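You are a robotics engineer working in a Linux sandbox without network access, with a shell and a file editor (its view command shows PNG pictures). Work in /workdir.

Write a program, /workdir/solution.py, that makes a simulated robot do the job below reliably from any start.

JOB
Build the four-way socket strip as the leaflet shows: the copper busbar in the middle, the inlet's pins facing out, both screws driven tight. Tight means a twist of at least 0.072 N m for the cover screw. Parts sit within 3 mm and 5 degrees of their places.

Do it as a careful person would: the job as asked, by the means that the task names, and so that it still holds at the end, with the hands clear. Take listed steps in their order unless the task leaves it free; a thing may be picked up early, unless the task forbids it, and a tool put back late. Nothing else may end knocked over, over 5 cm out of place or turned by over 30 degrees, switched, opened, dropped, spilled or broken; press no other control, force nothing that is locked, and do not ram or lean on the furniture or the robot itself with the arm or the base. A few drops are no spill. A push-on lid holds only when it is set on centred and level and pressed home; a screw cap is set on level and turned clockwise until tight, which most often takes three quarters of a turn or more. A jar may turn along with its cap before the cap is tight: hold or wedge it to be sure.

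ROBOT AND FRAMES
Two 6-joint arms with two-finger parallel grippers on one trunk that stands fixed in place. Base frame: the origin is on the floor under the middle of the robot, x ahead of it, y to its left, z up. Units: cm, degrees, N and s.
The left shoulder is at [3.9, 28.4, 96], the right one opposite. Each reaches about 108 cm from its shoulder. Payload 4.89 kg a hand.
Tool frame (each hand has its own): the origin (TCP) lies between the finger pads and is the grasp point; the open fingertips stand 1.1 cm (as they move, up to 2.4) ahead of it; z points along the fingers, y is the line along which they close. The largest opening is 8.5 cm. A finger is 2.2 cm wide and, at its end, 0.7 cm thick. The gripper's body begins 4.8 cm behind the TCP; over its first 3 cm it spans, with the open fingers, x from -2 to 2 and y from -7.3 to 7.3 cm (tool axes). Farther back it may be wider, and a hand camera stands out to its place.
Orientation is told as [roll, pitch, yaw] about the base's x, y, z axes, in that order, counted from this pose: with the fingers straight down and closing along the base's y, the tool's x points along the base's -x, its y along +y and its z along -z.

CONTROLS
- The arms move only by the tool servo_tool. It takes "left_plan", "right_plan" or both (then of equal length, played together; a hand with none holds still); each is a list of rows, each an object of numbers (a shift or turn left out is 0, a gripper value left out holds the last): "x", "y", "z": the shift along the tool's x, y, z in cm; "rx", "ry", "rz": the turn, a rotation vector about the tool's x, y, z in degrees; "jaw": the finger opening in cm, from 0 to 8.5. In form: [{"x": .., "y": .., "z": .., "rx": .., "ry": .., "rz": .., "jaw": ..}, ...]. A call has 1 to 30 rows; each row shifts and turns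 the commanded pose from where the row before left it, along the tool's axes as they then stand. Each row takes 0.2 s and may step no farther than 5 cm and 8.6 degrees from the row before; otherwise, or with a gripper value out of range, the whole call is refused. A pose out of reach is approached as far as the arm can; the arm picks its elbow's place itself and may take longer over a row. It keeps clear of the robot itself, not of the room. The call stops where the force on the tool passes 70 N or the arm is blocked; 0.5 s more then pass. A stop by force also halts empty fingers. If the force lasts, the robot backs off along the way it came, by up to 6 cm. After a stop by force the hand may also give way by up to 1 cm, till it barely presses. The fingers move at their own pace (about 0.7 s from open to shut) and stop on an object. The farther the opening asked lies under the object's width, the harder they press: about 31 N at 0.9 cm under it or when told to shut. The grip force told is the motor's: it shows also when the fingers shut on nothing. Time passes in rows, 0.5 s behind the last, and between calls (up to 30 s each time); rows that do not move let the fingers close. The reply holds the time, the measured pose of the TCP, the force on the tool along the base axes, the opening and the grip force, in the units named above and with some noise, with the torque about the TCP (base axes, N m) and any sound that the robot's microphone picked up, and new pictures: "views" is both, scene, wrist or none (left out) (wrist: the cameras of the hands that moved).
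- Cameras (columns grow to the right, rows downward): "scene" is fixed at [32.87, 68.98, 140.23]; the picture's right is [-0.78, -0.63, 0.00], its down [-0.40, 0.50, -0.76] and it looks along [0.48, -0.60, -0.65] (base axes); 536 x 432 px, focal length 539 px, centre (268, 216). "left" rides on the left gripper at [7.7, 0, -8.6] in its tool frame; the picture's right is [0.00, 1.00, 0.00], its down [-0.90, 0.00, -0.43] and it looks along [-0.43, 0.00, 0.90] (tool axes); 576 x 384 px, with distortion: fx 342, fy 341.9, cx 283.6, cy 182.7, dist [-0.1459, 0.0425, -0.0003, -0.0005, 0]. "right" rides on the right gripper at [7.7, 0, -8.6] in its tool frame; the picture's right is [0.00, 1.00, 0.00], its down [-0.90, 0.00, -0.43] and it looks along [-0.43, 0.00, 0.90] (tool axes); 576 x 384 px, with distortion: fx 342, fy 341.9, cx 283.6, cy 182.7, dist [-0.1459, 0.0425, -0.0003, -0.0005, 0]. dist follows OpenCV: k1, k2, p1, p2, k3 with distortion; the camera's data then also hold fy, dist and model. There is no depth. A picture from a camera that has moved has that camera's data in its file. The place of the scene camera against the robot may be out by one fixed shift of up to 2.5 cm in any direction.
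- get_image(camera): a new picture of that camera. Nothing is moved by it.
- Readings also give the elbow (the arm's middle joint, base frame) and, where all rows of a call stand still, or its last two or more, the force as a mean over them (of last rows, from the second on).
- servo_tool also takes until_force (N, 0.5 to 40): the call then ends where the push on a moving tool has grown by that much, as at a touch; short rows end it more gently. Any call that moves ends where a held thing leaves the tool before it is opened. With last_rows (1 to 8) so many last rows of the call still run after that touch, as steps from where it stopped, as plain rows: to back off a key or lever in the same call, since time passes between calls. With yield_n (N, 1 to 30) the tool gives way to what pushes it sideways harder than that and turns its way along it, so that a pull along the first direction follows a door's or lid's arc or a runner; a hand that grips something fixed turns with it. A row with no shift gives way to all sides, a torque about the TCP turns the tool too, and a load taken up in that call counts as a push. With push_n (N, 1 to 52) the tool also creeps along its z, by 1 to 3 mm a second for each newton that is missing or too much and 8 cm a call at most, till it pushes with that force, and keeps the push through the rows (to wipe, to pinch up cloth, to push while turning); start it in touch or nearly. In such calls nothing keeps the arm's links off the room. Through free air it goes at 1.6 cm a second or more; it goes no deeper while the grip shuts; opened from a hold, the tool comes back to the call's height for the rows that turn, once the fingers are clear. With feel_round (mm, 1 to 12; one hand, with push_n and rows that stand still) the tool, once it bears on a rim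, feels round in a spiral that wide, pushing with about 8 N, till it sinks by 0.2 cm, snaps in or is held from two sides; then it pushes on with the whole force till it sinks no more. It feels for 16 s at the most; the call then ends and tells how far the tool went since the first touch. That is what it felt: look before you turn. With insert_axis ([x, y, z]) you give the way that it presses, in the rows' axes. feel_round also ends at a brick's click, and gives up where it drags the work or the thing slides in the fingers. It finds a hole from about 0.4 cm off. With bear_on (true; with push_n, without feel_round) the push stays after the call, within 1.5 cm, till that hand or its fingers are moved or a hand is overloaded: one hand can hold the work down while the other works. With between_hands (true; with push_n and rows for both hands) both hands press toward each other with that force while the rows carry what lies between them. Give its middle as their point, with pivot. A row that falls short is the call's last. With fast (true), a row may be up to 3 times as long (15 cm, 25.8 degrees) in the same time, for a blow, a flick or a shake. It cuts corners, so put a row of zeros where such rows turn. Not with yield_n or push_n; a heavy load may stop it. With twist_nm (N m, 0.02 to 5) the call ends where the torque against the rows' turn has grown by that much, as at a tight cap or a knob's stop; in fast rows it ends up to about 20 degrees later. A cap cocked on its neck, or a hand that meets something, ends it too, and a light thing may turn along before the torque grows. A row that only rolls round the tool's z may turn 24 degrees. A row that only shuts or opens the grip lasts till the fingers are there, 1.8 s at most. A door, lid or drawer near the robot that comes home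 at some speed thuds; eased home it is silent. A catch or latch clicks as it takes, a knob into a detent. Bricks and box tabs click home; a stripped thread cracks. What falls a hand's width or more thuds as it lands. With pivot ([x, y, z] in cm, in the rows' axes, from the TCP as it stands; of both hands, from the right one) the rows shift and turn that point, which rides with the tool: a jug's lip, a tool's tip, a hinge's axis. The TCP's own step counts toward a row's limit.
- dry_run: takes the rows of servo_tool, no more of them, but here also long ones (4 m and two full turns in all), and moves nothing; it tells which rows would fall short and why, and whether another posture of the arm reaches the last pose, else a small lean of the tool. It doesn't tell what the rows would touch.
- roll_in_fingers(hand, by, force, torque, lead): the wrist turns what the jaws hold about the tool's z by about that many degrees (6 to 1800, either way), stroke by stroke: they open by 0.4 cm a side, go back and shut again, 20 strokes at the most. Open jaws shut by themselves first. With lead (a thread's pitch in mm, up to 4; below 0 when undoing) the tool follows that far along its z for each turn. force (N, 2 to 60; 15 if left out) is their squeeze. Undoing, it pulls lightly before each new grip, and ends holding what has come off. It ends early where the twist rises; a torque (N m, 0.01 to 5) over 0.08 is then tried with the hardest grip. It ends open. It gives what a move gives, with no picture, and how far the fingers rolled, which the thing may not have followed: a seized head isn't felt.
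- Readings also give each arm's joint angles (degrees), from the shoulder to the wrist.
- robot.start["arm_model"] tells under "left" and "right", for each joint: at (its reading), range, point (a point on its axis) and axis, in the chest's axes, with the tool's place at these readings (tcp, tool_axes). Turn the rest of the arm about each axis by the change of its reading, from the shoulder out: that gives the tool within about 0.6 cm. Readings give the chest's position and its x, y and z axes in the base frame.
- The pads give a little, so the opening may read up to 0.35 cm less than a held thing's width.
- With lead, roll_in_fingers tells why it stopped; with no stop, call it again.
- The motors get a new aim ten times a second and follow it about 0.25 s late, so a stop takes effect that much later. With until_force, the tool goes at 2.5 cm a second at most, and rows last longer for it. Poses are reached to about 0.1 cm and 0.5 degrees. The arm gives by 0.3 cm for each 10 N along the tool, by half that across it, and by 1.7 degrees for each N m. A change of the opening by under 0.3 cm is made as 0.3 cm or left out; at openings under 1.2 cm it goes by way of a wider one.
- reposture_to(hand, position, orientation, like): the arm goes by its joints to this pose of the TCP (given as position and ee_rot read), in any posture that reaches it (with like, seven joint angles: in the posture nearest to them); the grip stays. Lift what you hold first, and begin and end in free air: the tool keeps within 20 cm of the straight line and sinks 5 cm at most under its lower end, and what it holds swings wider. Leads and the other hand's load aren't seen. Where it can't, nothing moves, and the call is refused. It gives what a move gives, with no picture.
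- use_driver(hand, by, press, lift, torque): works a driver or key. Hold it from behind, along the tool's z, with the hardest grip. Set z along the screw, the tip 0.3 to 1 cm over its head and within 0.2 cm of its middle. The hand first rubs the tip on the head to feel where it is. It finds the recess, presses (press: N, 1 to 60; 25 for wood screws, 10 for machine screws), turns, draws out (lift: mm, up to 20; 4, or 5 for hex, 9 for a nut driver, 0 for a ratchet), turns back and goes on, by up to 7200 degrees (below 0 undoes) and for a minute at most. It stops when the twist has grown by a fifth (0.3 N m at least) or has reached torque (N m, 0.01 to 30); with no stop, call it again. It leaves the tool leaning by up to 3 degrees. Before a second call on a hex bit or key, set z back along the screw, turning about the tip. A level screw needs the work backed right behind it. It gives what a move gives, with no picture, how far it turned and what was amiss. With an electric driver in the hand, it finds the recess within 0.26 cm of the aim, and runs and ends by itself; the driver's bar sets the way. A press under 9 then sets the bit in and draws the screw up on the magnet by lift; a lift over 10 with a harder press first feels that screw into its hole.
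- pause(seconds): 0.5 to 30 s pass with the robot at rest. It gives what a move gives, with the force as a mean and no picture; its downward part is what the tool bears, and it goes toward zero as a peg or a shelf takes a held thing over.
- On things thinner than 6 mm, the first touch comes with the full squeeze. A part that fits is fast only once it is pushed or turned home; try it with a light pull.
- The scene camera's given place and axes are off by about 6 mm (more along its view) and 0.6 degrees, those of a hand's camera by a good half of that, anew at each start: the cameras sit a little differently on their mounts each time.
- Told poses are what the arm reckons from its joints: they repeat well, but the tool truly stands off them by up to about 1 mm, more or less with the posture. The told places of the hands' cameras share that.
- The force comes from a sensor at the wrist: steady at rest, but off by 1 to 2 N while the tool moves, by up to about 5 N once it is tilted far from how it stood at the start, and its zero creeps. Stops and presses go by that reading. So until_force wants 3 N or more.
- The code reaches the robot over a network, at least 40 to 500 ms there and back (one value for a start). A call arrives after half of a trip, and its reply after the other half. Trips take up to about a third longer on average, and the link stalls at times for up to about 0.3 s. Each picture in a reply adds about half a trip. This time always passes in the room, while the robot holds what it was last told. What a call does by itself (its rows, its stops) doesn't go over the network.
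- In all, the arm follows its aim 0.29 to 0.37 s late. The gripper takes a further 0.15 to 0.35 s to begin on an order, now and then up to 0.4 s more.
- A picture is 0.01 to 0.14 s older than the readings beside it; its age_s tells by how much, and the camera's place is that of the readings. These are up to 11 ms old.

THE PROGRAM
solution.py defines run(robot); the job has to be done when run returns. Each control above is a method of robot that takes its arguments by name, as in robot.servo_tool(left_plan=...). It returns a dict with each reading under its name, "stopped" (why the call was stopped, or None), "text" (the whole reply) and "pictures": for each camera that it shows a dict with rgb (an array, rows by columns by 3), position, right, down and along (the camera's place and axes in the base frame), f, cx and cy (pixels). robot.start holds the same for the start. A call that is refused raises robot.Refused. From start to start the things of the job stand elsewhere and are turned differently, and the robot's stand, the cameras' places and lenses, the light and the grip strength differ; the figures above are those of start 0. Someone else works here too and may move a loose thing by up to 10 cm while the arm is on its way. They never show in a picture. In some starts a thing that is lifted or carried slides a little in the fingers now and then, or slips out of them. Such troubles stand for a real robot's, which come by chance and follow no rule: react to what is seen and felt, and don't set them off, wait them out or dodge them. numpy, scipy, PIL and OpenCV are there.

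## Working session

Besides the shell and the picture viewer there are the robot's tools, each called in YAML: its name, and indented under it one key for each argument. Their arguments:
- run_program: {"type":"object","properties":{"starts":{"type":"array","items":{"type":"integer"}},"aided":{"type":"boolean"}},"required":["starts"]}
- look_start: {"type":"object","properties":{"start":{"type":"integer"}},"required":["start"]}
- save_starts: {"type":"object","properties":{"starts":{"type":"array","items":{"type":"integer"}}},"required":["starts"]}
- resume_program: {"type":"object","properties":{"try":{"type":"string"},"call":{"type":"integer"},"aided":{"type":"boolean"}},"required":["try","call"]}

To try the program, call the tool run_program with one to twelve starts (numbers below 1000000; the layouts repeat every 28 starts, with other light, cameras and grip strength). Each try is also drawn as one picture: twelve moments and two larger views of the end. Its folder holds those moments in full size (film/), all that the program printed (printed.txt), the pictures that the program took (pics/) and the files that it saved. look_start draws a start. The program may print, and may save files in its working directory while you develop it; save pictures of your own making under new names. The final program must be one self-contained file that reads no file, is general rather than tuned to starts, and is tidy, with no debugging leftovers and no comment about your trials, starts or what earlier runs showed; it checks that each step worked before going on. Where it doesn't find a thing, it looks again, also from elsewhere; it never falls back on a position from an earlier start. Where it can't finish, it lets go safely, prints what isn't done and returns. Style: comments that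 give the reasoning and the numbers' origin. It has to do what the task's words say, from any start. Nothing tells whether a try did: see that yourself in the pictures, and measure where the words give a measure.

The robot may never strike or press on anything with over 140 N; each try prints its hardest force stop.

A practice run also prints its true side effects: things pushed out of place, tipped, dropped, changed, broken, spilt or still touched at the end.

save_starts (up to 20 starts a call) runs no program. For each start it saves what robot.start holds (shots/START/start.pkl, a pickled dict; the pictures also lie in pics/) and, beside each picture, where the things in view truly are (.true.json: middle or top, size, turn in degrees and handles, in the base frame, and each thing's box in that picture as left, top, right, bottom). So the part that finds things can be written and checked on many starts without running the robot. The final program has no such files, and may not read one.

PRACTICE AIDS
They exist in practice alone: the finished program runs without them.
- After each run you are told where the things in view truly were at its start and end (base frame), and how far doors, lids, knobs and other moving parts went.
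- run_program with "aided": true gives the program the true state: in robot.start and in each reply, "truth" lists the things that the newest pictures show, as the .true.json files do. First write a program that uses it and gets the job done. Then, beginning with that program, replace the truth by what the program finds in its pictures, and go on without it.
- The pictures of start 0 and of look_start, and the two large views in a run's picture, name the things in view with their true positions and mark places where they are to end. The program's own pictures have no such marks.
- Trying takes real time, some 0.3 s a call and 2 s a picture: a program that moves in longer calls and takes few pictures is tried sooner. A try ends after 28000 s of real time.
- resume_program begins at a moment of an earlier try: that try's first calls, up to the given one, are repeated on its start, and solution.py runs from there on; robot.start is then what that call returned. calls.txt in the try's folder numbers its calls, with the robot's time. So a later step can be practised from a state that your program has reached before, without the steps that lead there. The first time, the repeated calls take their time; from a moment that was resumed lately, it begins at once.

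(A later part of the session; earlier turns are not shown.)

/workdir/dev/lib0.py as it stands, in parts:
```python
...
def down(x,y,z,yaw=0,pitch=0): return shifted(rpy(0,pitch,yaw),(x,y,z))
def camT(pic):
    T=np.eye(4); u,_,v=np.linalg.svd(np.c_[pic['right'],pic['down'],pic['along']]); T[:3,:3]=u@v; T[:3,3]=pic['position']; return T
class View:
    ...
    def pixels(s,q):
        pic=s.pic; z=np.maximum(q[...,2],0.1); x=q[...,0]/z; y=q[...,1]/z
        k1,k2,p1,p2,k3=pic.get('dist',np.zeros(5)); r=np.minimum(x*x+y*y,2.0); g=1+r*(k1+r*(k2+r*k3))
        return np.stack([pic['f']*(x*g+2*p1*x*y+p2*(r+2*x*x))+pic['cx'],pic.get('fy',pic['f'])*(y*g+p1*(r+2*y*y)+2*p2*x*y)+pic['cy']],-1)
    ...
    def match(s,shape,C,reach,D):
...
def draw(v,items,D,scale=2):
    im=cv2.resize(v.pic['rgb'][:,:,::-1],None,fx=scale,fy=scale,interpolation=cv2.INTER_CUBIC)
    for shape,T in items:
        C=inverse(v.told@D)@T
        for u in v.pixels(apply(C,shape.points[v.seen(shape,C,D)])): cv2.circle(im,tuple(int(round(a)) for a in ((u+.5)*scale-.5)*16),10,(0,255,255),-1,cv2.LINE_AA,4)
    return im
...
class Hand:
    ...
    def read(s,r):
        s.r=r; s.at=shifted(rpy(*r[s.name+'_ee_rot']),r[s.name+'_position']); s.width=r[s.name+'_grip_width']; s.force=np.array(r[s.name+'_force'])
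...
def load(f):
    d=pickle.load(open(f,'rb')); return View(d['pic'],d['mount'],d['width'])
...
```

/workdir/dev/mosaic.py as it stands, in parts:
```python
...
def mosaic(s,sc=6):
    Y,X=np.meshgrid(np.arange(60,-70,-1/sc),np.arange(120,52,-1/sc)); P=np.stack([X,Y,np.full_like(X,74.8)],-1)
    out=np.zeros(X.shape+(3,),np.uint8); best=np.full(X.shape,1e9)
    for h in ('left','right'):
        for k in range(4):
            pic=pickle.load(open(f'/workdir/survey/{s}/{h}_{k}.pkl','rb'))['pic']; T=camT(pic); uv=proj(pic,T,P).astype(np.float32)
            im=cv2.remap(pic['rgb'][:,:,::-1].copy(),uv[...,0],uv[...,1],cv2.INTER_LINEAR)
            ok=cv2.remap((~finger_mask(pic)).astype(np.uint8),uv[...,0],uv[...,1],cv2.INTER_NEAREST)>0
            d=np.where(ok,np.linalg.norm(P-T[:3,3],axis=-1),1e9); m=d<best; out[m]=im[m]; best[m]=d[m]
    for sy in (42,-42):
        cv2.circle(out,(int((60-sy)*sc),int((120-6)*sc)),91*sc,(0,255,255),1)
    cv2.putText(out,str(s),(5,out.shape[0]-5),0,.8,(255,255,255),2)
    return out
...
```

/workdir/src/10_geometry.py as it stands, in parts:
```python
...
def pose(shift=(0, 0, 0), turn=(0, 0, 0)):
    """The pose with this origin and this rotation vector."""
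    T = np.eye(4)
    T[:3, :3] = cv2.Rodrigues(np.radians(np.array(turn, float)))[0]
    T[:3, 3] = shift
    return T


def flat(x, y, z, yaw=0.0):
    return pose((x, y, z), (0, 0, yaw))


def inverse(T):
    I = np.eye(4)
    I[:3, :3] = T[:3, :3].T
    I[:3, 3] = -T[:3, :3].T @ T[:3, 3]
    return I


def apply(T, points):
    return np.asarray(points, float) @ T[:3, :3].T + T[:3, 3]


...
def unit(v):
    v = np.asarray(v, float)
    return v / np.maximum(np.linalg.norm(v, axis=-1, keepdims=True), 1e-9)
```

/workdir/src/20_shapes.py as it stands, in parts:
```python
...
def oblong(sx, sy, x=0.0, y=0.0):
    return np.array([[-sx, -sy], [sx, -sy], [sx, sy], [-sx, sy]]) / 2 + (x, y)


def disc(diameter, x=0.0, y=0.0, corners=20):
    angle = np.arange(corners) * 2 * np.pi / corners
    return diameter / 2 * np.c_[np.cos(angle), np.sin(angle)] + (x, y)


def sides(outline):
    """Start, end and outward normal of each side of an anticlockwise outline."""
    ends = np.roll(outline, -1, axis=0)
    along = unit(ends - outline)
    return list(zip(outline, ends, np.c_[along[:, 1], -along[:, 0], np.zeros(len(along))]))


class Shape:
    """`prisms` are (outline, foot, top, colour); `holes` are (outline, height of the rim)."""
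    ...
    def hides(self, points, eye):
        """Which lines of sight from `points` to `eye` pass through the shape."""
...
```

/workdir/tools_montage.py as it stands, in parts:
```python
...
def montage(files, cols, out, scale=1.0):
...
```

View /workdir/tmp/m.png

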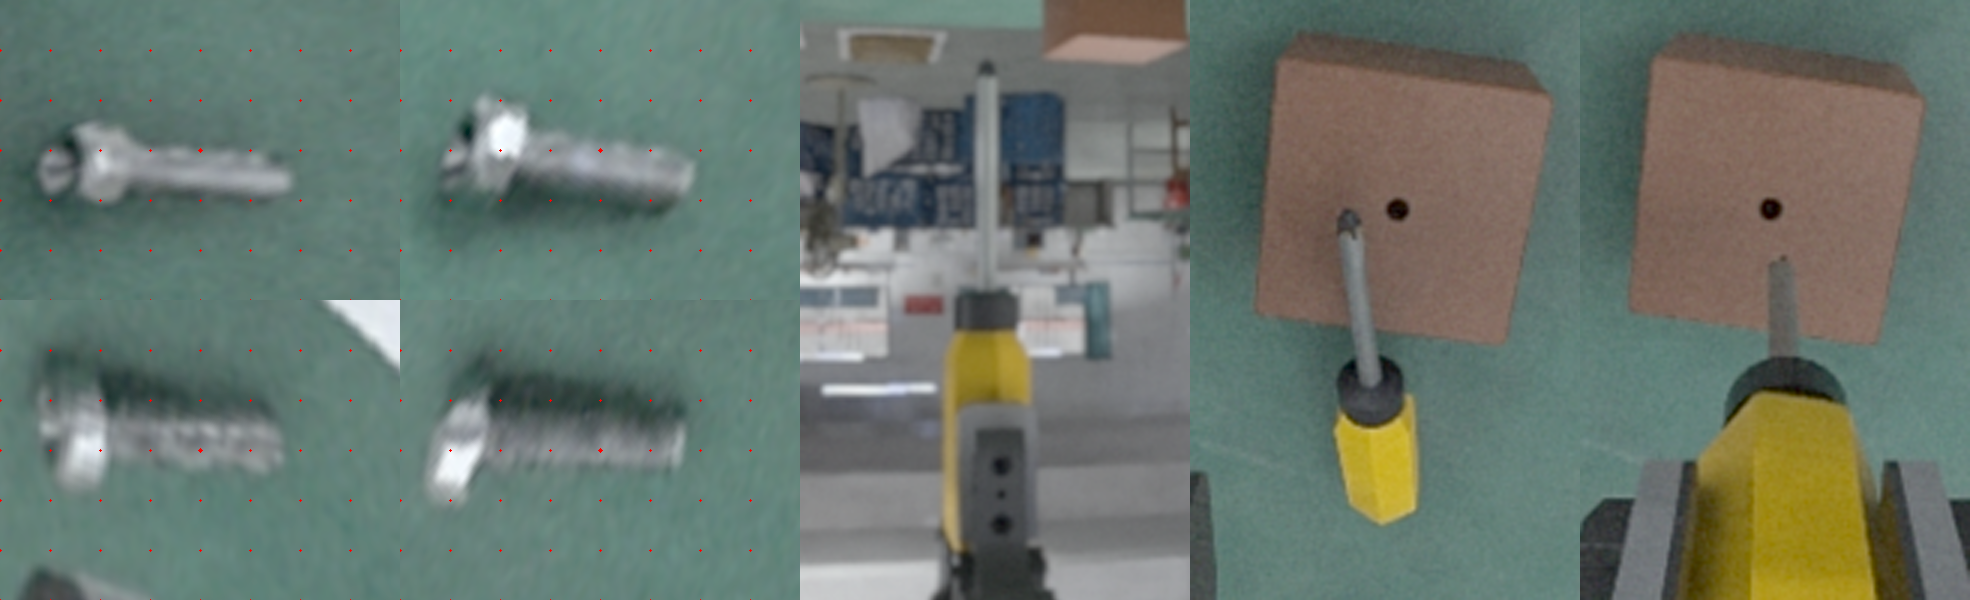

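```bash
cd /workdir; cat > dev/meas3.py <<'E'
exec(open('/workdir/dev/meas2.py').read().split('if __name__==\'__main__\':\n    D=CAL')[0])
def pfit(build,place,views,Ds,x0,sig,reaches=(6,4,3,2,2,2),names=None):
    """build(x)->Shape with same sample count (spacing frozen by trick), place(x,k)->pose"""
    x0=np.array(x0,float); x=x0.copy(); sig=np.array(sig,float)
    for reach in reaches:
        sh=build(x); Cs=lambda x:[inverse(v.told@D)@place(x,k) for k,(v,D) in enumerate(zip(views,Ds))]
        M=[v.match(sh,C,reach,D) for v,C,D in zip(views,Cs(x),Ds)]
        from scipy.spatial import cKDTree
        def res(y):
            s2=build(y); P=sh.points
            if len(s2.points)==len(P): P=s2.points
            else:
                _,j=cKDTree(np.c_[s2.points,s2.tangents,s2.face1]).query(np.c_[P,sh.tangents,sh.face1]); P=s2.points[j]
            return np.concatenate([((v.pixels(apply(C,P[i]))-t)*n).sum(1) for v,C,(i,t,n,w) in zip(views,Cs(y),M)])
        w0=np.concatenate([m[3] for m in M]); r=res(x); J=np.array([(res(x+e*1e-3)-r)/1e-3 for e in np.eye(len(x))]).T; J=np.clip(J,-200,200); dx=np.zeros(len(x))
        for it in range(6):
            w=w0/(1+((r+J@dx)/(reach*.25))**2); dx=np.linalg.solve(J.T@(J*w[:,None])+np.diag(1/sig**2),-J.T@(w*r)-(x-x0)/sig**2)
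        x=x+dx
    print(np.round(x,3),'inl',((np.abs(r)<.7)*(w0>.3)).mean().round(2)); return x
def over(v,sh,T,D,half,k):
    im=draw(v,[(sh,T)],D,k); c=(np.array([sh.points.min(0),sh.points.max(0)]).mean(0)); u=v.pixels(apply(inverse(v.told@D)@T,c))*k
    im=cv2.getRectSubPix(im,(2*half*k,2*half*k),(float(u[0]),float(u[1]))); return np.clip(255*(im/255.)**.7,0,255).astype(np.uint8)
def V(f,name='right'):
    d=pickle.load(open(f'/workdir/runs/{f}.pkl','rb'))
    st=pickle.load(open('/workdir/shots/0/start.pkl','rb')); mount=inverse(down(*st[name+'_position']))@camT(st['pictures'][name])
    return View(d['pic'],mount,d.get('width',8.5))
if __name__=='__main__':
    np.set_printoptions(suppress=True,linewidth=200); D=CAL['right']; out=[]
    vs=[V(f'014_start0/screw{k}') for k in range(3)]
    def screw(x): return Shape([(disc(x[0]),0,x[1],''),(disc(x[2]),x[1],x[1]+x[3],'')],spacing=.08)
    def lying(x,p): 
        t=math.degrees(math.atan((x[2]-x[0])/2/x[1])); return flat(p[0],p[1],74+x[0]/2+x[4],p[2])@pose(turn=(0,-90+t,0))
    place=lambda x,k: lying(x,x[5:8]) if k<3 else lying(x,x[8:11])
    x=pfit(screw,place,vs+vs,[D]*6,[.4,1.9,.78,.35,0,95.6,-11.5,-1,93.3,-1.45,129],[.1,.2,.1,.1,.05,.3,.3,10,.3,.3,10])
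    out+=[over(v,screw(x),place(x,k),D,32,5) for k,v in enumerate(vs+vs)]
    vs=[V('010_start0/'+n) for n in ('drv_0','drv_1','drv_2')]+[V('014_start0/'+n) for n in ('dr0','dr1')]
    def drv(x): return Shape([(oblong(x[0],x[1]),0,x[2],''),(disc(x[3]),x[2],x[4],''),(disc(x[5]),x[4],x[6],''),(disc(x[7],corners=6)@pose(turn=(0,0,x[10]))[:2,:2].T,x[8],x[9],'')])
    place=lambda x,k: flat(x[11],x[12],74,x[13])
    x=pfit(drv,place,vs,[D]*5,[6,6,5.5,.45,7.4,1.5,8.3,2.56,9.3,14.5,0,79.15,-38.8,-8],[.3]*10+[10,.3,.3,5],(10,8,6,4,3,2,2))
    out+=[over(v,drv(x),place(x,k),D,80,2) for k,v in enumerate(vs)]
    vs=[V('010_start0/blk_0'),V('014_start0/sb'),V('010_start0/drv_2'),V('014_start0/screw2')]
    blk=lambda x:Shape([(oblong(x[0],x[1]),0,x[2],'')],[(disc(x[3],0,s*x[4]),x[2]) for s in (-1,1)])
    place=lambda x,k: flat(x[5],x[6],74,x[7])
    x=pfit(blk,place,vs,[D]*4,[5,9,1.2,.45,2.25,88.2,-23.05,0],[.3]*7+[3]); out+=[over(vs[0],blk(x),place(x,0),D,80,2)]
    vs=[V(f'010_start0/cov_{k}') for k in range(4)]+[V(f'014_start0/screw{k}') for k in range(3)]
    def cov(x): return Shape([(oblong(x[0],x[1]),0,x[2],'')],[(oblong(x[3],x[4],-9.2),x[2]),(disc(x[5],-12.2,-1.3),x[2]),(disc(x[6],-6.2,-1.7),x[2]),(disc(x[7],-6.2),x[2]),(disc(x[7],14.8),x[2])]+[(oblong(x[11],x[12],a,b*x[13]),x[2]) for a in SOCK for b in (-1,0,1)],.2)
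    place=lambda x,k: flat(x[8],x[9],74,x[10])
    x=pfit(cov,place,vs,[D]*7,[32.2,5.6,3,2.3,3.1,.82,.9,.5,88,6.1,88,.75,.25,1.1],[.3]*10+[3,.1,.1,.1]); out+=[over(v,cov(x),place(x,0),D,160,1) for v in vs[:6]]
    montage(out,6,'/workdir/tmp/m.png')
E
python3 dev/meas3.py
```

```text
[  0.316   1.89    0.607   0.389   0.144  95.532 -11.456   3.276  93.319  -1.511 124.763] inl 0.54
[  6.835   6.894   5.298   0.586   7.762   1.907   8.893   2.566   9.511  14.872 -30.742  79.174 -39.087  -7.286] inl 0.56
[  4.987   8.93    1.339   0.449   2.208  88.028 -23.073   0.632] inl 0.46
[32.396  5.83   2.941  2.296  3.063  0.863  0.932  0.5   88.018  5.987 88.839  0.761  0.268  1.085] inl 0.74
```

View /workdir/tmp/m.png

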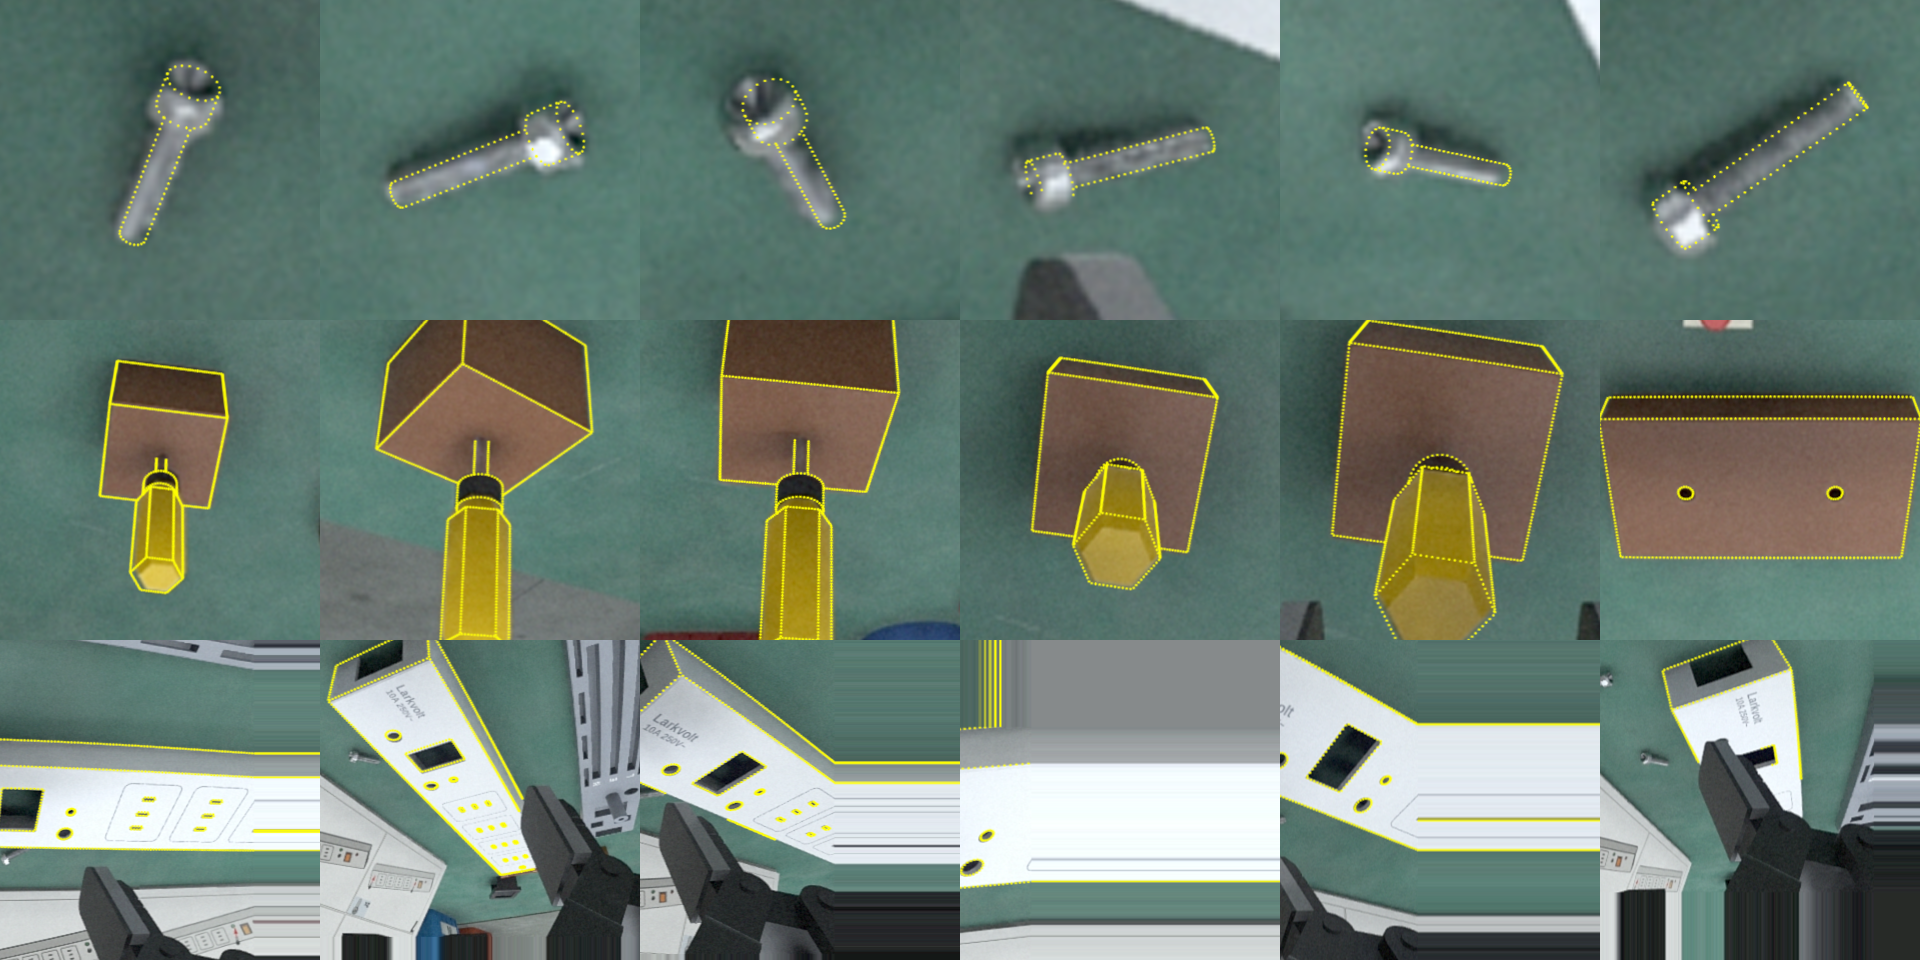

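```bash
cd /workdir
cat > dev/col1.py <<'E'
exec(open('/workdir/dev/meas2.py').read().split('if __name__==\'__main__\':\n    D=CAL')[0])
import json, collections
S=collections.defaultdict(list); T=[]
for s in range(28):
    tr=json.load(open(f'/workdir/shots/{s}/pics/000_scene.true.json'))['things']
    for h in ('left','right'):
        for k in range(4):
            pic=pickle.load(open(f'/workdir/survey/{s}/{h}_{k}.pkl','rb'))['pic']; v=View(pic,np.eye(4),8.5); im=v.img
            L=np.log(im+8); g=(L[...,1]-L[...,0]>.2)&(L[...,1]>L[...,2]-.1); ref=np.median(L[g],0); T.append((s,h=='left',*np.exp(ref)-8,g.mean()))
            for t in tr:
                c=np.array(t['centre']); u=v.pixels(apply(inverse(v.told),c))
                if not(30<u[0]<546 and 30<u[1]<220): continue
                sz=np.array(t['size']); P=np.array(list(itertools.product((-.5,.5),repeat=3)))*sz
                uv=v.pixels(apply(inverse(v.told)@flat(*c,t['yaw']),P)); m=np.zeros((384,576),np.uint8); cv2.fillConvexPoly(m,cv2.convexHull(uv.astype(np.int32)),1)
                px=L[m>0]-ref; S[t['name']].append(px[np.random.permutation(len(px))[:300]])
            if k==0: S['all'].append((L-ref)[:230:3,::3].reshape(-1,3))
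T=np.array(T); np.set_printoptions(suppress=True,precision=1,linewidth=200)
print(T[::8,2:5].round().astype(int).tolist())
out=[]
for n,l in S.items():
    p=np.vstack(l); a=p[:,0]-p[:,1]; b=p[:,2]-p[:,1]; y=p.mean(1); ims=[]
    for q,r in ((b,(-2,1.6)),(y,(-2,1.6))):
        H=np.histogram2d(-q,a,(120,120),((-r[1],-r[0]),(-.8,2.8)))[0]; H=np.log1p(H); im=cv2.applyColorMap((255*H/H.max()).astype(np.uint8),cv2.COLORMAP_INFERNO); im=cv2.resize(im,None,fx=2,fy=2,interpolation=0)
        for x in np.arange(-.5,2.6,.5):
            for yy in np.arange(-2,1.6,.5): cv2.circle(im,(int((x+.8)/3.6*240),int((r[1]-yy)/3.6*240)),1 if (x or yy) else 2,(255,255,255) if (x or yy) else (0,255,0),-1)
        ims.append(im)
    im=np.vstack(ims); cv2.putText(im,n,(5,235),0,.5,(255,255,255)); out.append(im)
montage(out,6,'/workdir/tmp/m.png')
E
python3 dev/col1.py
```

```text
[[70, 107, 94], [69, 101, 86], [58, 88, 77], [65, 97, 83], [67, 102, 92], [65, 93, 81], [89, 131, 114], [67, 96, 84], [60, 90, 80], [57, 87, 78], [57, 82, 70], [65, 99, 89], [63, 96, 85], [68, 99, 89], [57, 86, 75], [65, 96, 86], [69, 99, 87], [59, 89, 78], [58, 87, 77], [59, 84, 69], [75, 112, 98], [69, 99, 84], [62, 99, 90], [85, 125, 111], [68, 100, 86], [66, 94, 81], [77, 118, 103], [66, 95, 81]]
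```

View /workdir/tmp/m.png

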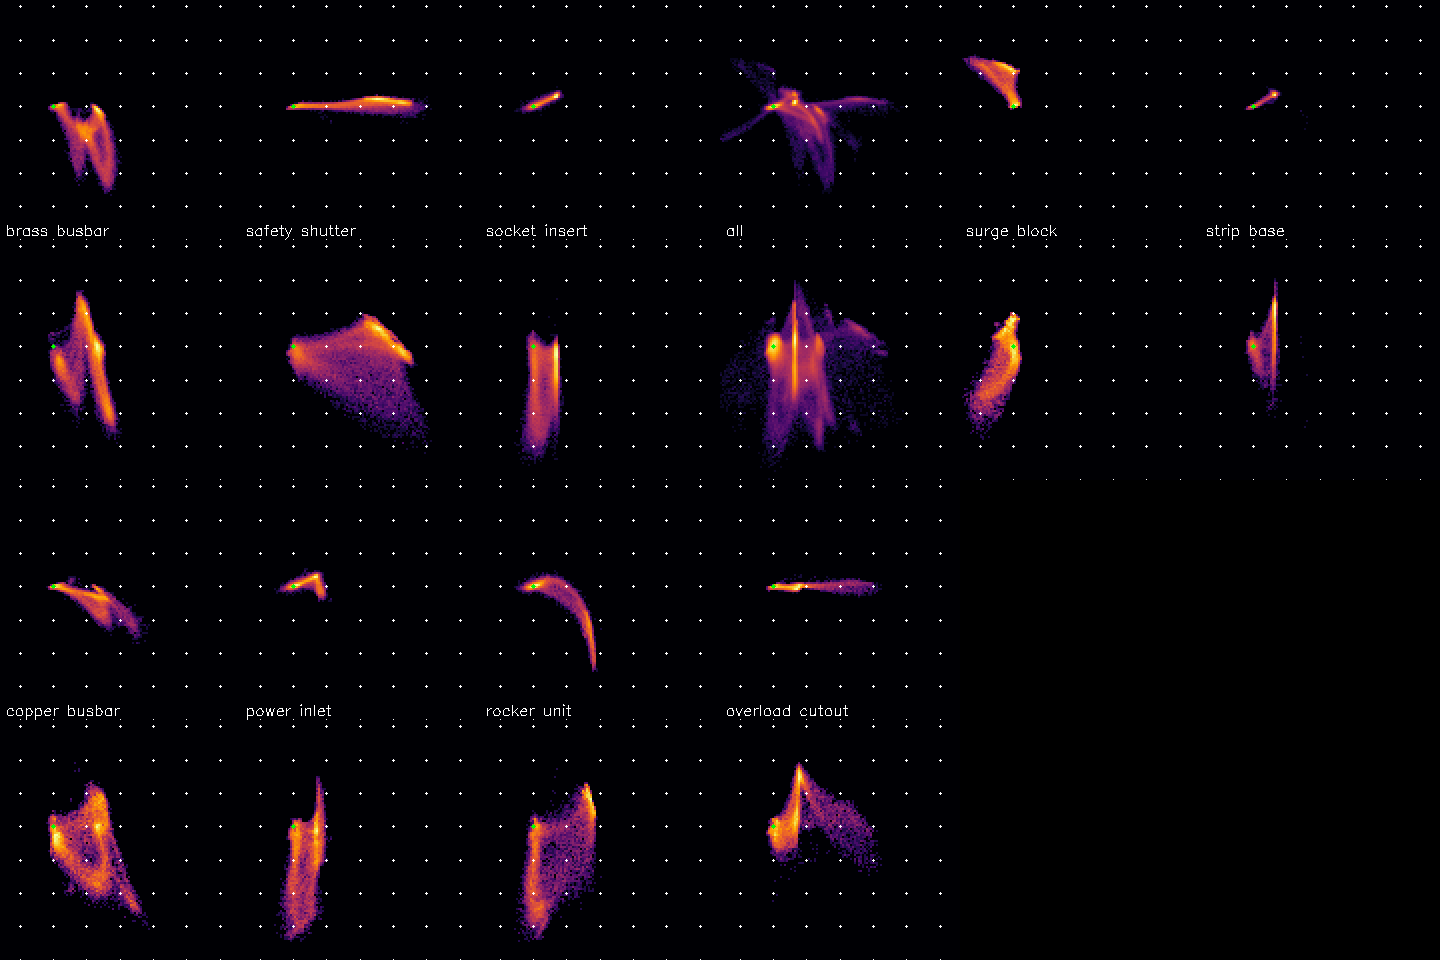

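```bash
cd /workdir; cat > dev/col2.py <<'E'
exec(open('/workdir/dev/meas3.py').read().split("if __name__=='__main__':\n    np.set")[0])
import json, collections
SH={'strip base':BASE,'brass busbar':BUS,'copper busbar':BUS,'socket insert':INS,'safety shutter':SHUT,'power inlet':INLET,'overload cutout':CUT,'surge block':SURGE,'rocker unit':ROCK,'pilot lens':LENS}
S=collections.defaultdict(list); CALS={}
for s in range(28):
    tr=[t for t in json.load(open(f'/workdir/shots/{s}/pics/000_scene.true.json'))['things'] if t['name'] in SH]
    objs=[(t['name'],SH[t['name']],flat(*t['centre'][:2],t['foot_top_z'][0],t['yaw'])) for t in tr]
    for h in ('left','right'):
        vs=[V(f'../survey/{s}/{h}_{k}',h) for k in range(4)]; x=np.zeros(6); sig=np.array([.3]*3+[.4]*3)
        for reach in (10,8,6,4,3,2,2):
            D=pose(x[:3],x[3:]); M=[(v,sh,T,v.match(sh,inverse(v.told@D)@T,reach,D)) for v in vs for n,sh,T in objs if apply(inverse(v.told),T[:3,3])[2]>5]
            M=[m for m in M if len(m[3][0])]
            res=lambda y:np.concatenate([((v.pixels(apply(inverse(v.told@pose(y[:3],y[3:]))@T,sh.points[i]))-t)*n).sum(1) for v,sh,T,(i,t,n,w) in M])
            w0=np.concatenate([m[3][3] for m in M]); r=res(x); J=np.array([(res(x+e*1e-3)-r)/1e-3 for e in np.eye(6)]).T; dx=np.zeros(6)
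            for it in range(6):
                w=.1*w0/(1+((r+J@dx)/(reach*.25))**2); dx=np.linalg.solve(J.T@(J*w[:,None])+np.diag(1/sig**2),-J.T@(w*r)-x/sig**2)
            x=x+dx
        D=pose(x[:3],x[3:]); CALS[s,h]=D; print(s,h,x.round(2),(np.abs(r)<1).mean().round(2),flush=True)
pickle.dump(CALS,open('/workdir/tmp/cals.pkl','wb'))
E
time python3 dev/col2.py | head -30
```

```text
0 left [ 0.32  0.13  0.15 -0.19  0.06  0.15] 0.86
0 right [-0.13  0.24 -0.62  0.32 -0.26 -0.24] 0.9
1 left [ 0.17 -0.17  0.23 -0.01  0.13  0.13] 0.88
1 right [-0.14  0.06 -0.39  0.19  0.47  0.14] 0.87
2 left [ 0.02 -0.32 -0.11  0.24 -0.02 -0.22] 0.86
2 right [ 0.18 -0.21  0.33  0.19 -0.08  0.07] 0.88
3 left [ 0.12 -0.07  0.25  0.29  0.4   0.21] 0.82
3 right [-0.22 -0.04 -0.43  0.32  0.22  0.04] 0.86
4 left [ 0.29  0.08 -0.54  0.03 -0.15  0.06] 0.83
4 right [-0.19  0.22 -0.02 -0.12  0.18  0.2 ] 0.83
5 left [-0.14 -0.37  0.49 -0.13 -0.1   0.39] 0.79
5 right [ 0.08  0.2   0.4   0.02 -0.32 -0.03] 0.8
6 left [ 0.01  0.01 -0.54  0.11  0.34  0.47] 0.86
6 right [ 0.02 -0.15 -0.04  0.24 -0.08  0.21] 0.86
7 left [-0.13  0.01  0.24 -0.01  0.11  0.18] 0.86
7 right [ 0.16  0.37 -1.02  0.34  0.18  0.23] 0.88
8 left [ 0.42  0.01 -0.12 -0.39  0.08 -0.35] 0.85
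8 right [-0.34  0.02 -0.04  0.41 -0.11  0.16] 0.87
9 left [-0.3   0.35  0.84  0.2   0.06  0.12] 0.86
9 right [-0.02 -0.36 -1.12 -0.01 -0.33 -0.04] 0.89
10 left [-0.2   0.14 -0.03 -0.17  0.   -0.08] 0.86
10 right [-0.1   0.44  0.65  0.12  0.03  0.44] 0.87
11 left [ 0.03  0.1   0.13 -0.34  0.28 -0.24] 0.8
11 right [-0.27 -0.56 -0.14  0.21  0.11 -0.34] 0.83
12 left [0.08 0.1  0.74 0.04 0.06 0.01] 0.87
12 right [-0.07 -0.03 -0.29  0.06  0.36  0.23] 0.92
13 left [-0.17  0.15 -0.02  0.4  -0.07  0.29] 0.81
13 right [ 0.34 -0.08 -0.18 -0.23  0.2  -0.07] 0.78
14 left [-0.08 -0.51  0.24  0.03  0.3  -0.44] 0.89
14 right [-0.29  0.12  0.56 -0.43  0.01  0.13] 0.89Traceback (most recent call last):
  File "/workdir/dev/col2.py", line 18, in <module>
    D=pose(x[:3],x[3:]); CALS[s,h]=D; print(s,h,x.round(2),(np.abs(r)<1).mean().round(2),flush=True)
                                      ~~~~~^^^^^^^^^^^^^^^^^^^^^^^^^^^^^^^^^^^^^^^^^^^^^^^^^^^^^^^^^
BrokenPipeError: [Errno 32] Broken pipe
Exception ignored on flushing sys.stdout:
BrokenPipeError: [Errno 32] Broken pipe

real	0m26.353s
user	0m26.463s
sys	0m0.092s
```

```bash
cd /workdir; python3 dev/col2.py > tmp/cal.txt; cat > dev/col3.py <<'E'
exec(open('/workdir/dev/meas3.py').read().split("if __name__=='__main__':\n    np.set")[0])
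import json, collections
SH={'strip base':BASE,'brass busbar':BUS,'copper busbar':BUS,'socket insert':INS,'safety shutter':SHUT,'power inlet':INLET,'overload cutout':CUT,'surge block':SURGE,'rocker unit':ROCK,'pilot lens':LENS}
S=collections.defaultdict(list); CALS=pickle.load(open('/workdir/tmp/cals.pkl','rb'))
COVER=Shape([(oblong(32.4,5.8),0,2.94,'')]); BLOCK=Shape([(oblong(6.8,6.8),0,5.2,''),(disc(2.3),9.5,14.8,'')])
for s in range(28):
    tr=json.load(open(f'/workdir/shots/{s}/pics/000_scene.true.json'))['things']
    objs=[(t['name'],SH.get(t['name'],COVER),flat(*t['centre'][:2],t['foot_top_z'][0],t['yaw'])) for t in tr if t['name'] in SH or 'cover' in t['name'] and 'screw' not in t['name']]
    if s==0: objs+=[('block',BLOCK,flat(79.17,-39.09,74,-7.3)),('pilot lens',LENS,flat(68.6,-17.5,74))]
    for h in ('left','right'):
        for k in range(4):
            v=V(f'../survey/{s}/{h}_{k}',h); D=CALS[s,h]
            L=np.log(v.img+8); g=(L[...,1]-L[...,0]>.2)&(L[...,1]>L[...,2]-.1); ref=np.median(L[g],0)
            S['table'].append((L[g]-ref)[::997])
            for n,sh,T in objs:
                C=inverse(v.told@D)@T; eye=inverse(C)[:3,3]
                for j,(o,z0,z1,_) in enumerate(sh.prisms):
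                    c=o.mean(0); F=[('top',np.array([[*(c+(p-c)*.45),z1] for p in o[::max(1,len(o)//4)]]),UP)]
                    F+=[('side',np.array([[*(a*.6+b*.4),z0*.4+z1*.6]]),nn) for a,b,nn in sides(o)]
                    for nm,P,nn in F:
                        if unit(eye-P[0])@nn<.4 or (nm=='side' and z1-z0<.8): continue
                        P=P[~sh.hides(P,eye)]; M=v.mount@D; P=P[~v.fing.hides(apply(M@C,P),M[:3,3])]
                        uv=v.pixels(apply(C,P)); uv=uv[(uv[:,0]>5)&(uv[:,0]<570)&(uv[:,1]>5)&(uv[:,1]<240)].round().astype(int)
                        S[f"{n}{j if 'busbar' not in n else min(j,1)} {nm}"].append(L[uv[:,1],uv[:,0]]-ref)
for n,l in sorted(S.items()):
    p=np.vstack(l)
    if len(p)<6: continue
    f=np.c_[p[:,0]-p[:,1],p[:,2]-p[:,1],p.mean(1)]; f=f[np.argsort(f[:,2])]; q=lambda a,b:f[int(a*len(f)):max(int(b*len(f)),int(a*len(f))+1)]
    print(f'{n:24s}{len(f):5d}',*[' '.join(f'{x:5.2f}' for x in np.median(q(a,b),0))+' |' for a,b in ((0,.06),(.15,.3),(.4,.6),(.7,.85),(.94,1))],'sd',(1.48*np.median(np.abs(q(.3,.7)-np.median(q(.3,.7),0)),0))[:2].round(2))
E
python3 dev/col3.py
```

```text
block0 top                  7  0.63 -0.48 -1.46 |  0.75 -0.15 -0.19 |  0.70 -0.10 -0.14 |  0.76 -0.14 -0.13 |  0.65 -0.03  0.09 | sd [0.06 0.09]
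block1 side                 6  0.63 -1.93 -0.31 |  0.63 -1.93 -0.31 |  0.60 -1.95 -0.29 |  0.61 -1.71 -0.16 |  0.61 -1.56 -0.10 | sd [0.   0.05]
brass busbar0 side         82  0.87 -1.17 -1.14 |  0.82 -1.04 -0.99 |  0.78 -0.84 -0.77 |  0.78 -0.72 -0.67 |  0.33 -0.63 -0.57 | sd [0.04 0.1 ]
brass busbar0 top         597  0.61 -0.40 -0.02 |  0.56 -0.38  0.24 |  0.49 -0.35  0.42 |  0.46 -0.32  0.55 |  0.42 -0.29  0.69 | sd [0.06 0.05]
brass busbar1 side        188  0.90 -1.02 -1.09 |  0.85 -0.94 -0.95 |  0.77 -0.85 -0.81 |  0.77 -0.74 -0.68 |  0.60 -0.79 -0.52 | sd [0.05 0.12]
brass busbar1 top        2414  0.56 -0.44  0.09 |  0.53 -0.43  0.34 |  0.47 -0.40  0.51 |  0.44 -0.36  0.62 |  0.41 -0.27  0.76 | sd [0.05 0.06]
copper busbar0 side        70  1.24 -0.60 -1.13 |  0.72 -0.45 -0.93 |  0.69 -0.42 -0.81 |  0.65 -0.36 -0.73 |  0.77 -0.32 -0.44 | sd [0.16 0.07]
copper busbar0 top        311  0.68 -0.18 -0.12 |  0.65 -0.15  0.07 |  0.59 -0.13  0.24 |  0.65 -0.14  0.38 |  0.59 -0.12  0.55 | sd [0.12 0.04]
copper busbar1 side       183  1.20 -0.59 -1.12 |  0.69 -0.47 -0.94 |  0.68 -0.41 -0.85 |  0.66 -0.37 -0.75 |  0.63 -0.29 -0.57 | sd [0.08 0.07]
copper busbar1 top       1237  0.75 -0.17 -0.05 |  0.74 -0.15  0.13 |  0.72 -0.15  0.33 |  0.69 -0.15  0.45 |  0.61 -0.12  0.63 | sd [0.07 0.03]
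overload cutout0 side      47  0.31 -0.05 -0.09 |  0.34 -0.04  0.01 |  0.34 -0.03  0.08 |  0.35 -0.03  0.16 |  0.36 -0.03  0.23 | sd [0.02 0.01]
overload cutout0 top      190  0.66  0.01  0.40 |  0.45  0.00  0.64 |  0.43  0.01  0.73 |  0.42  0.02  0.78 |  0.41  0.03  0.88 | sd [0.03 0.01]
overload cutout1 side     237  1.54 -0.05 -0.61 |  1.34 -0.06 -0.45 |  1.20 -0.05 -0.28 |  0.90 -0.03  0.00 |  0.68  0.00  0.40 | sd [0.14 0.03]
overload cutout1 top      251  1.40  0.05 -0.09 |  1.20  0.03  0.04 |  1.15  0.06  0.17 |  1.02  0.06  0.29 |  0.87  0.07  0.45 | sd [0.13 0.03]
pilot lens0 side           10 -0.93 -0.53 -1.01 | -0.94 -0.53 -0.95 | -0.92 -0.51 -0.91 | -0.80 -0.40 -0.84 | -0.68 -0.38 -0.76 | sd [0.02 0.01]
pilot lens1 side           11 -0.88 -0.54 -0.77 | -0.91 -0.56 -0.73 | -0.90 -0.53 -0.62 | -0.82 -0.49 -0.55 | -0.69 -0.43 -0.48 | sd [0.04 0.02]
pilot lens1 top            12 -0.56 -0.42 -0.15 | -0.55 -0.41 -0.07 | -0.43 -0.33 -0.02 | -0.37 -0.30  0.06 | -0.42 -0.35  0.14 | sd [0.07 0.04]
power inlet0 side          47  0.03  0.11 -1.66 |  0.07  0.05 -1.41 |  0.21  0.09 -1.31 |  0.30  0.11 -1.20 |  0.28  0.10 -0.76 | sd [0.1  0.05]
power inlet0 top          287  0.35  0.16 -0.59 |  0.35  0.15 -0.28 |  0.35  0.15 -0.03 |  0.41 -0.10  0.33 |  0.38 -0.11  0.62 | sd [0.04 0.03]
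rocker unit0 side          56  0.15  0.05 -1.53 |  0.11  0.07 -1.40 |  0.07  0.05 -1.30 |  0.10  0.07 -1.16 |  0.08  0.03 -0.99 | sd [0.05 0.05]
rocker unit1 top          264  0.91 -1.17  0.17 |  0.88 -0.89  0.28 |  0.85 -0.70  0.43 |  0.81 -0.57  0.52 |  0.78 -0.47  0.61 | sd [0.03 0.14]
safety shutter0 side      183  1.88 -0.01 -1.35 |  1.72 -0.06 -1.10 |  1.44 -0.04 -0.89 |  1.43 -0.01 -0.70 |  1.31  0.04 -0.40 | sd [0.22 0.04]
safety shutter0 top      1091  1.75  0.04 -0.19 |  1.65  0.06 -0.08 |  1.42  0.10  0.13 |  1.29  0.11  0.27 |  1.16  0.12  0.38 | sd [0.12 0.02]
socket insert0 top       1071  0.35  0.17 -0.68 |  0.35  0.17 -0.47 |  0.34  0.16 -0.26 |  0.34  0.15 -0.14 |  0.34  0.15 -0.03 | sd [0.01 0.01]
socket insert1 side       128  0.06  0.02 -1.57 |  0.09  0.06 -1.40 |  0.05  0.04 -1.27 |  0.08  0.04 -1.12 |  0.07  0.05 -0.73 | sd [0.05 0.03]
socket insert2 side       125  0.08  0.05 -1.59 |  0.04  0.03 -1.44 |  0.07  0.05 -1.28 |  0.06  0.04 -1.14 |  0.09  0.04 -0.80 | sd [0.05 0.03]
strip base0 side          107  0.24  0.14 -0.67 |  0.25  0.15 -0.50 |  0.24  0.16 -0.41 |  0.26  0.16 -0.32 |  0.27  0.16 -0.11 | sd [0.02 0.01]
strip base0 top           440  0.29  0.21 -0.40 |  0.32  0.19 -0.02 |  0.32  0.18  0.29 |  0.32  0.18  0.52 |  0.32  0.18  0.66 | sd [0.01 0.01]
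strip base1 side          401  0.31  0.21 -0.27 |  0.31  0.20 -0.18 |  0.30  0.20 -0.12 |  0.30  0.20 -0.04 |  0.30  0.20  0.07 | sd [0.01 0.01]
strip base1 top           392  0.31  0.20 -0.08 |  0.31  0.19  0.25 |  0.32  0.19  0.38 |  0.32  0.18  0.47 |  0.32  0.18  0.64 | sd [0.01 0.01]
strip base2 side          455  0.29  0.18 -0.25 |  0.30  0.20 -0.16 |  0.30  0.20 -0.11 |  0.30  0.19 -0.04 |  0.30  0.19  0.13 | sd [0.01 0.01]
strip base2 top           415  0.30  0.20 -0.19 |  0.31  0.19  0.19 |  0.31  0.18  0.39 |  0.32  0.18  0.52 |  0.32  0.17  0.69 | sd [0.01 0.01]
surge block0 side          47 -0.35  0.62 -1.04 | -0.46  0.59 -0.86 | -0.51  0.63 -0.78 | -0.46  0.65 -0.73 | -0.47  0.63 -0.60 | sd [0.08 0.04]
surge block0 top          286 -0.22  0.60  0.10 | -0.19  0.63  0.19 | -0.09  0.59  0.30 | -0.03  0.56  0.39 | -0.02  0.54  0.45 | sd [0.06 0.04]
table                   23221  0.02  0.01 -0.34 | -0.01 -0.00 -0.08 |  0.00 -0.00 -0.00 |  0.00 -0.00  0.06 | -0.01 -0.00  0.14 | sd [0.04 0.01]
```

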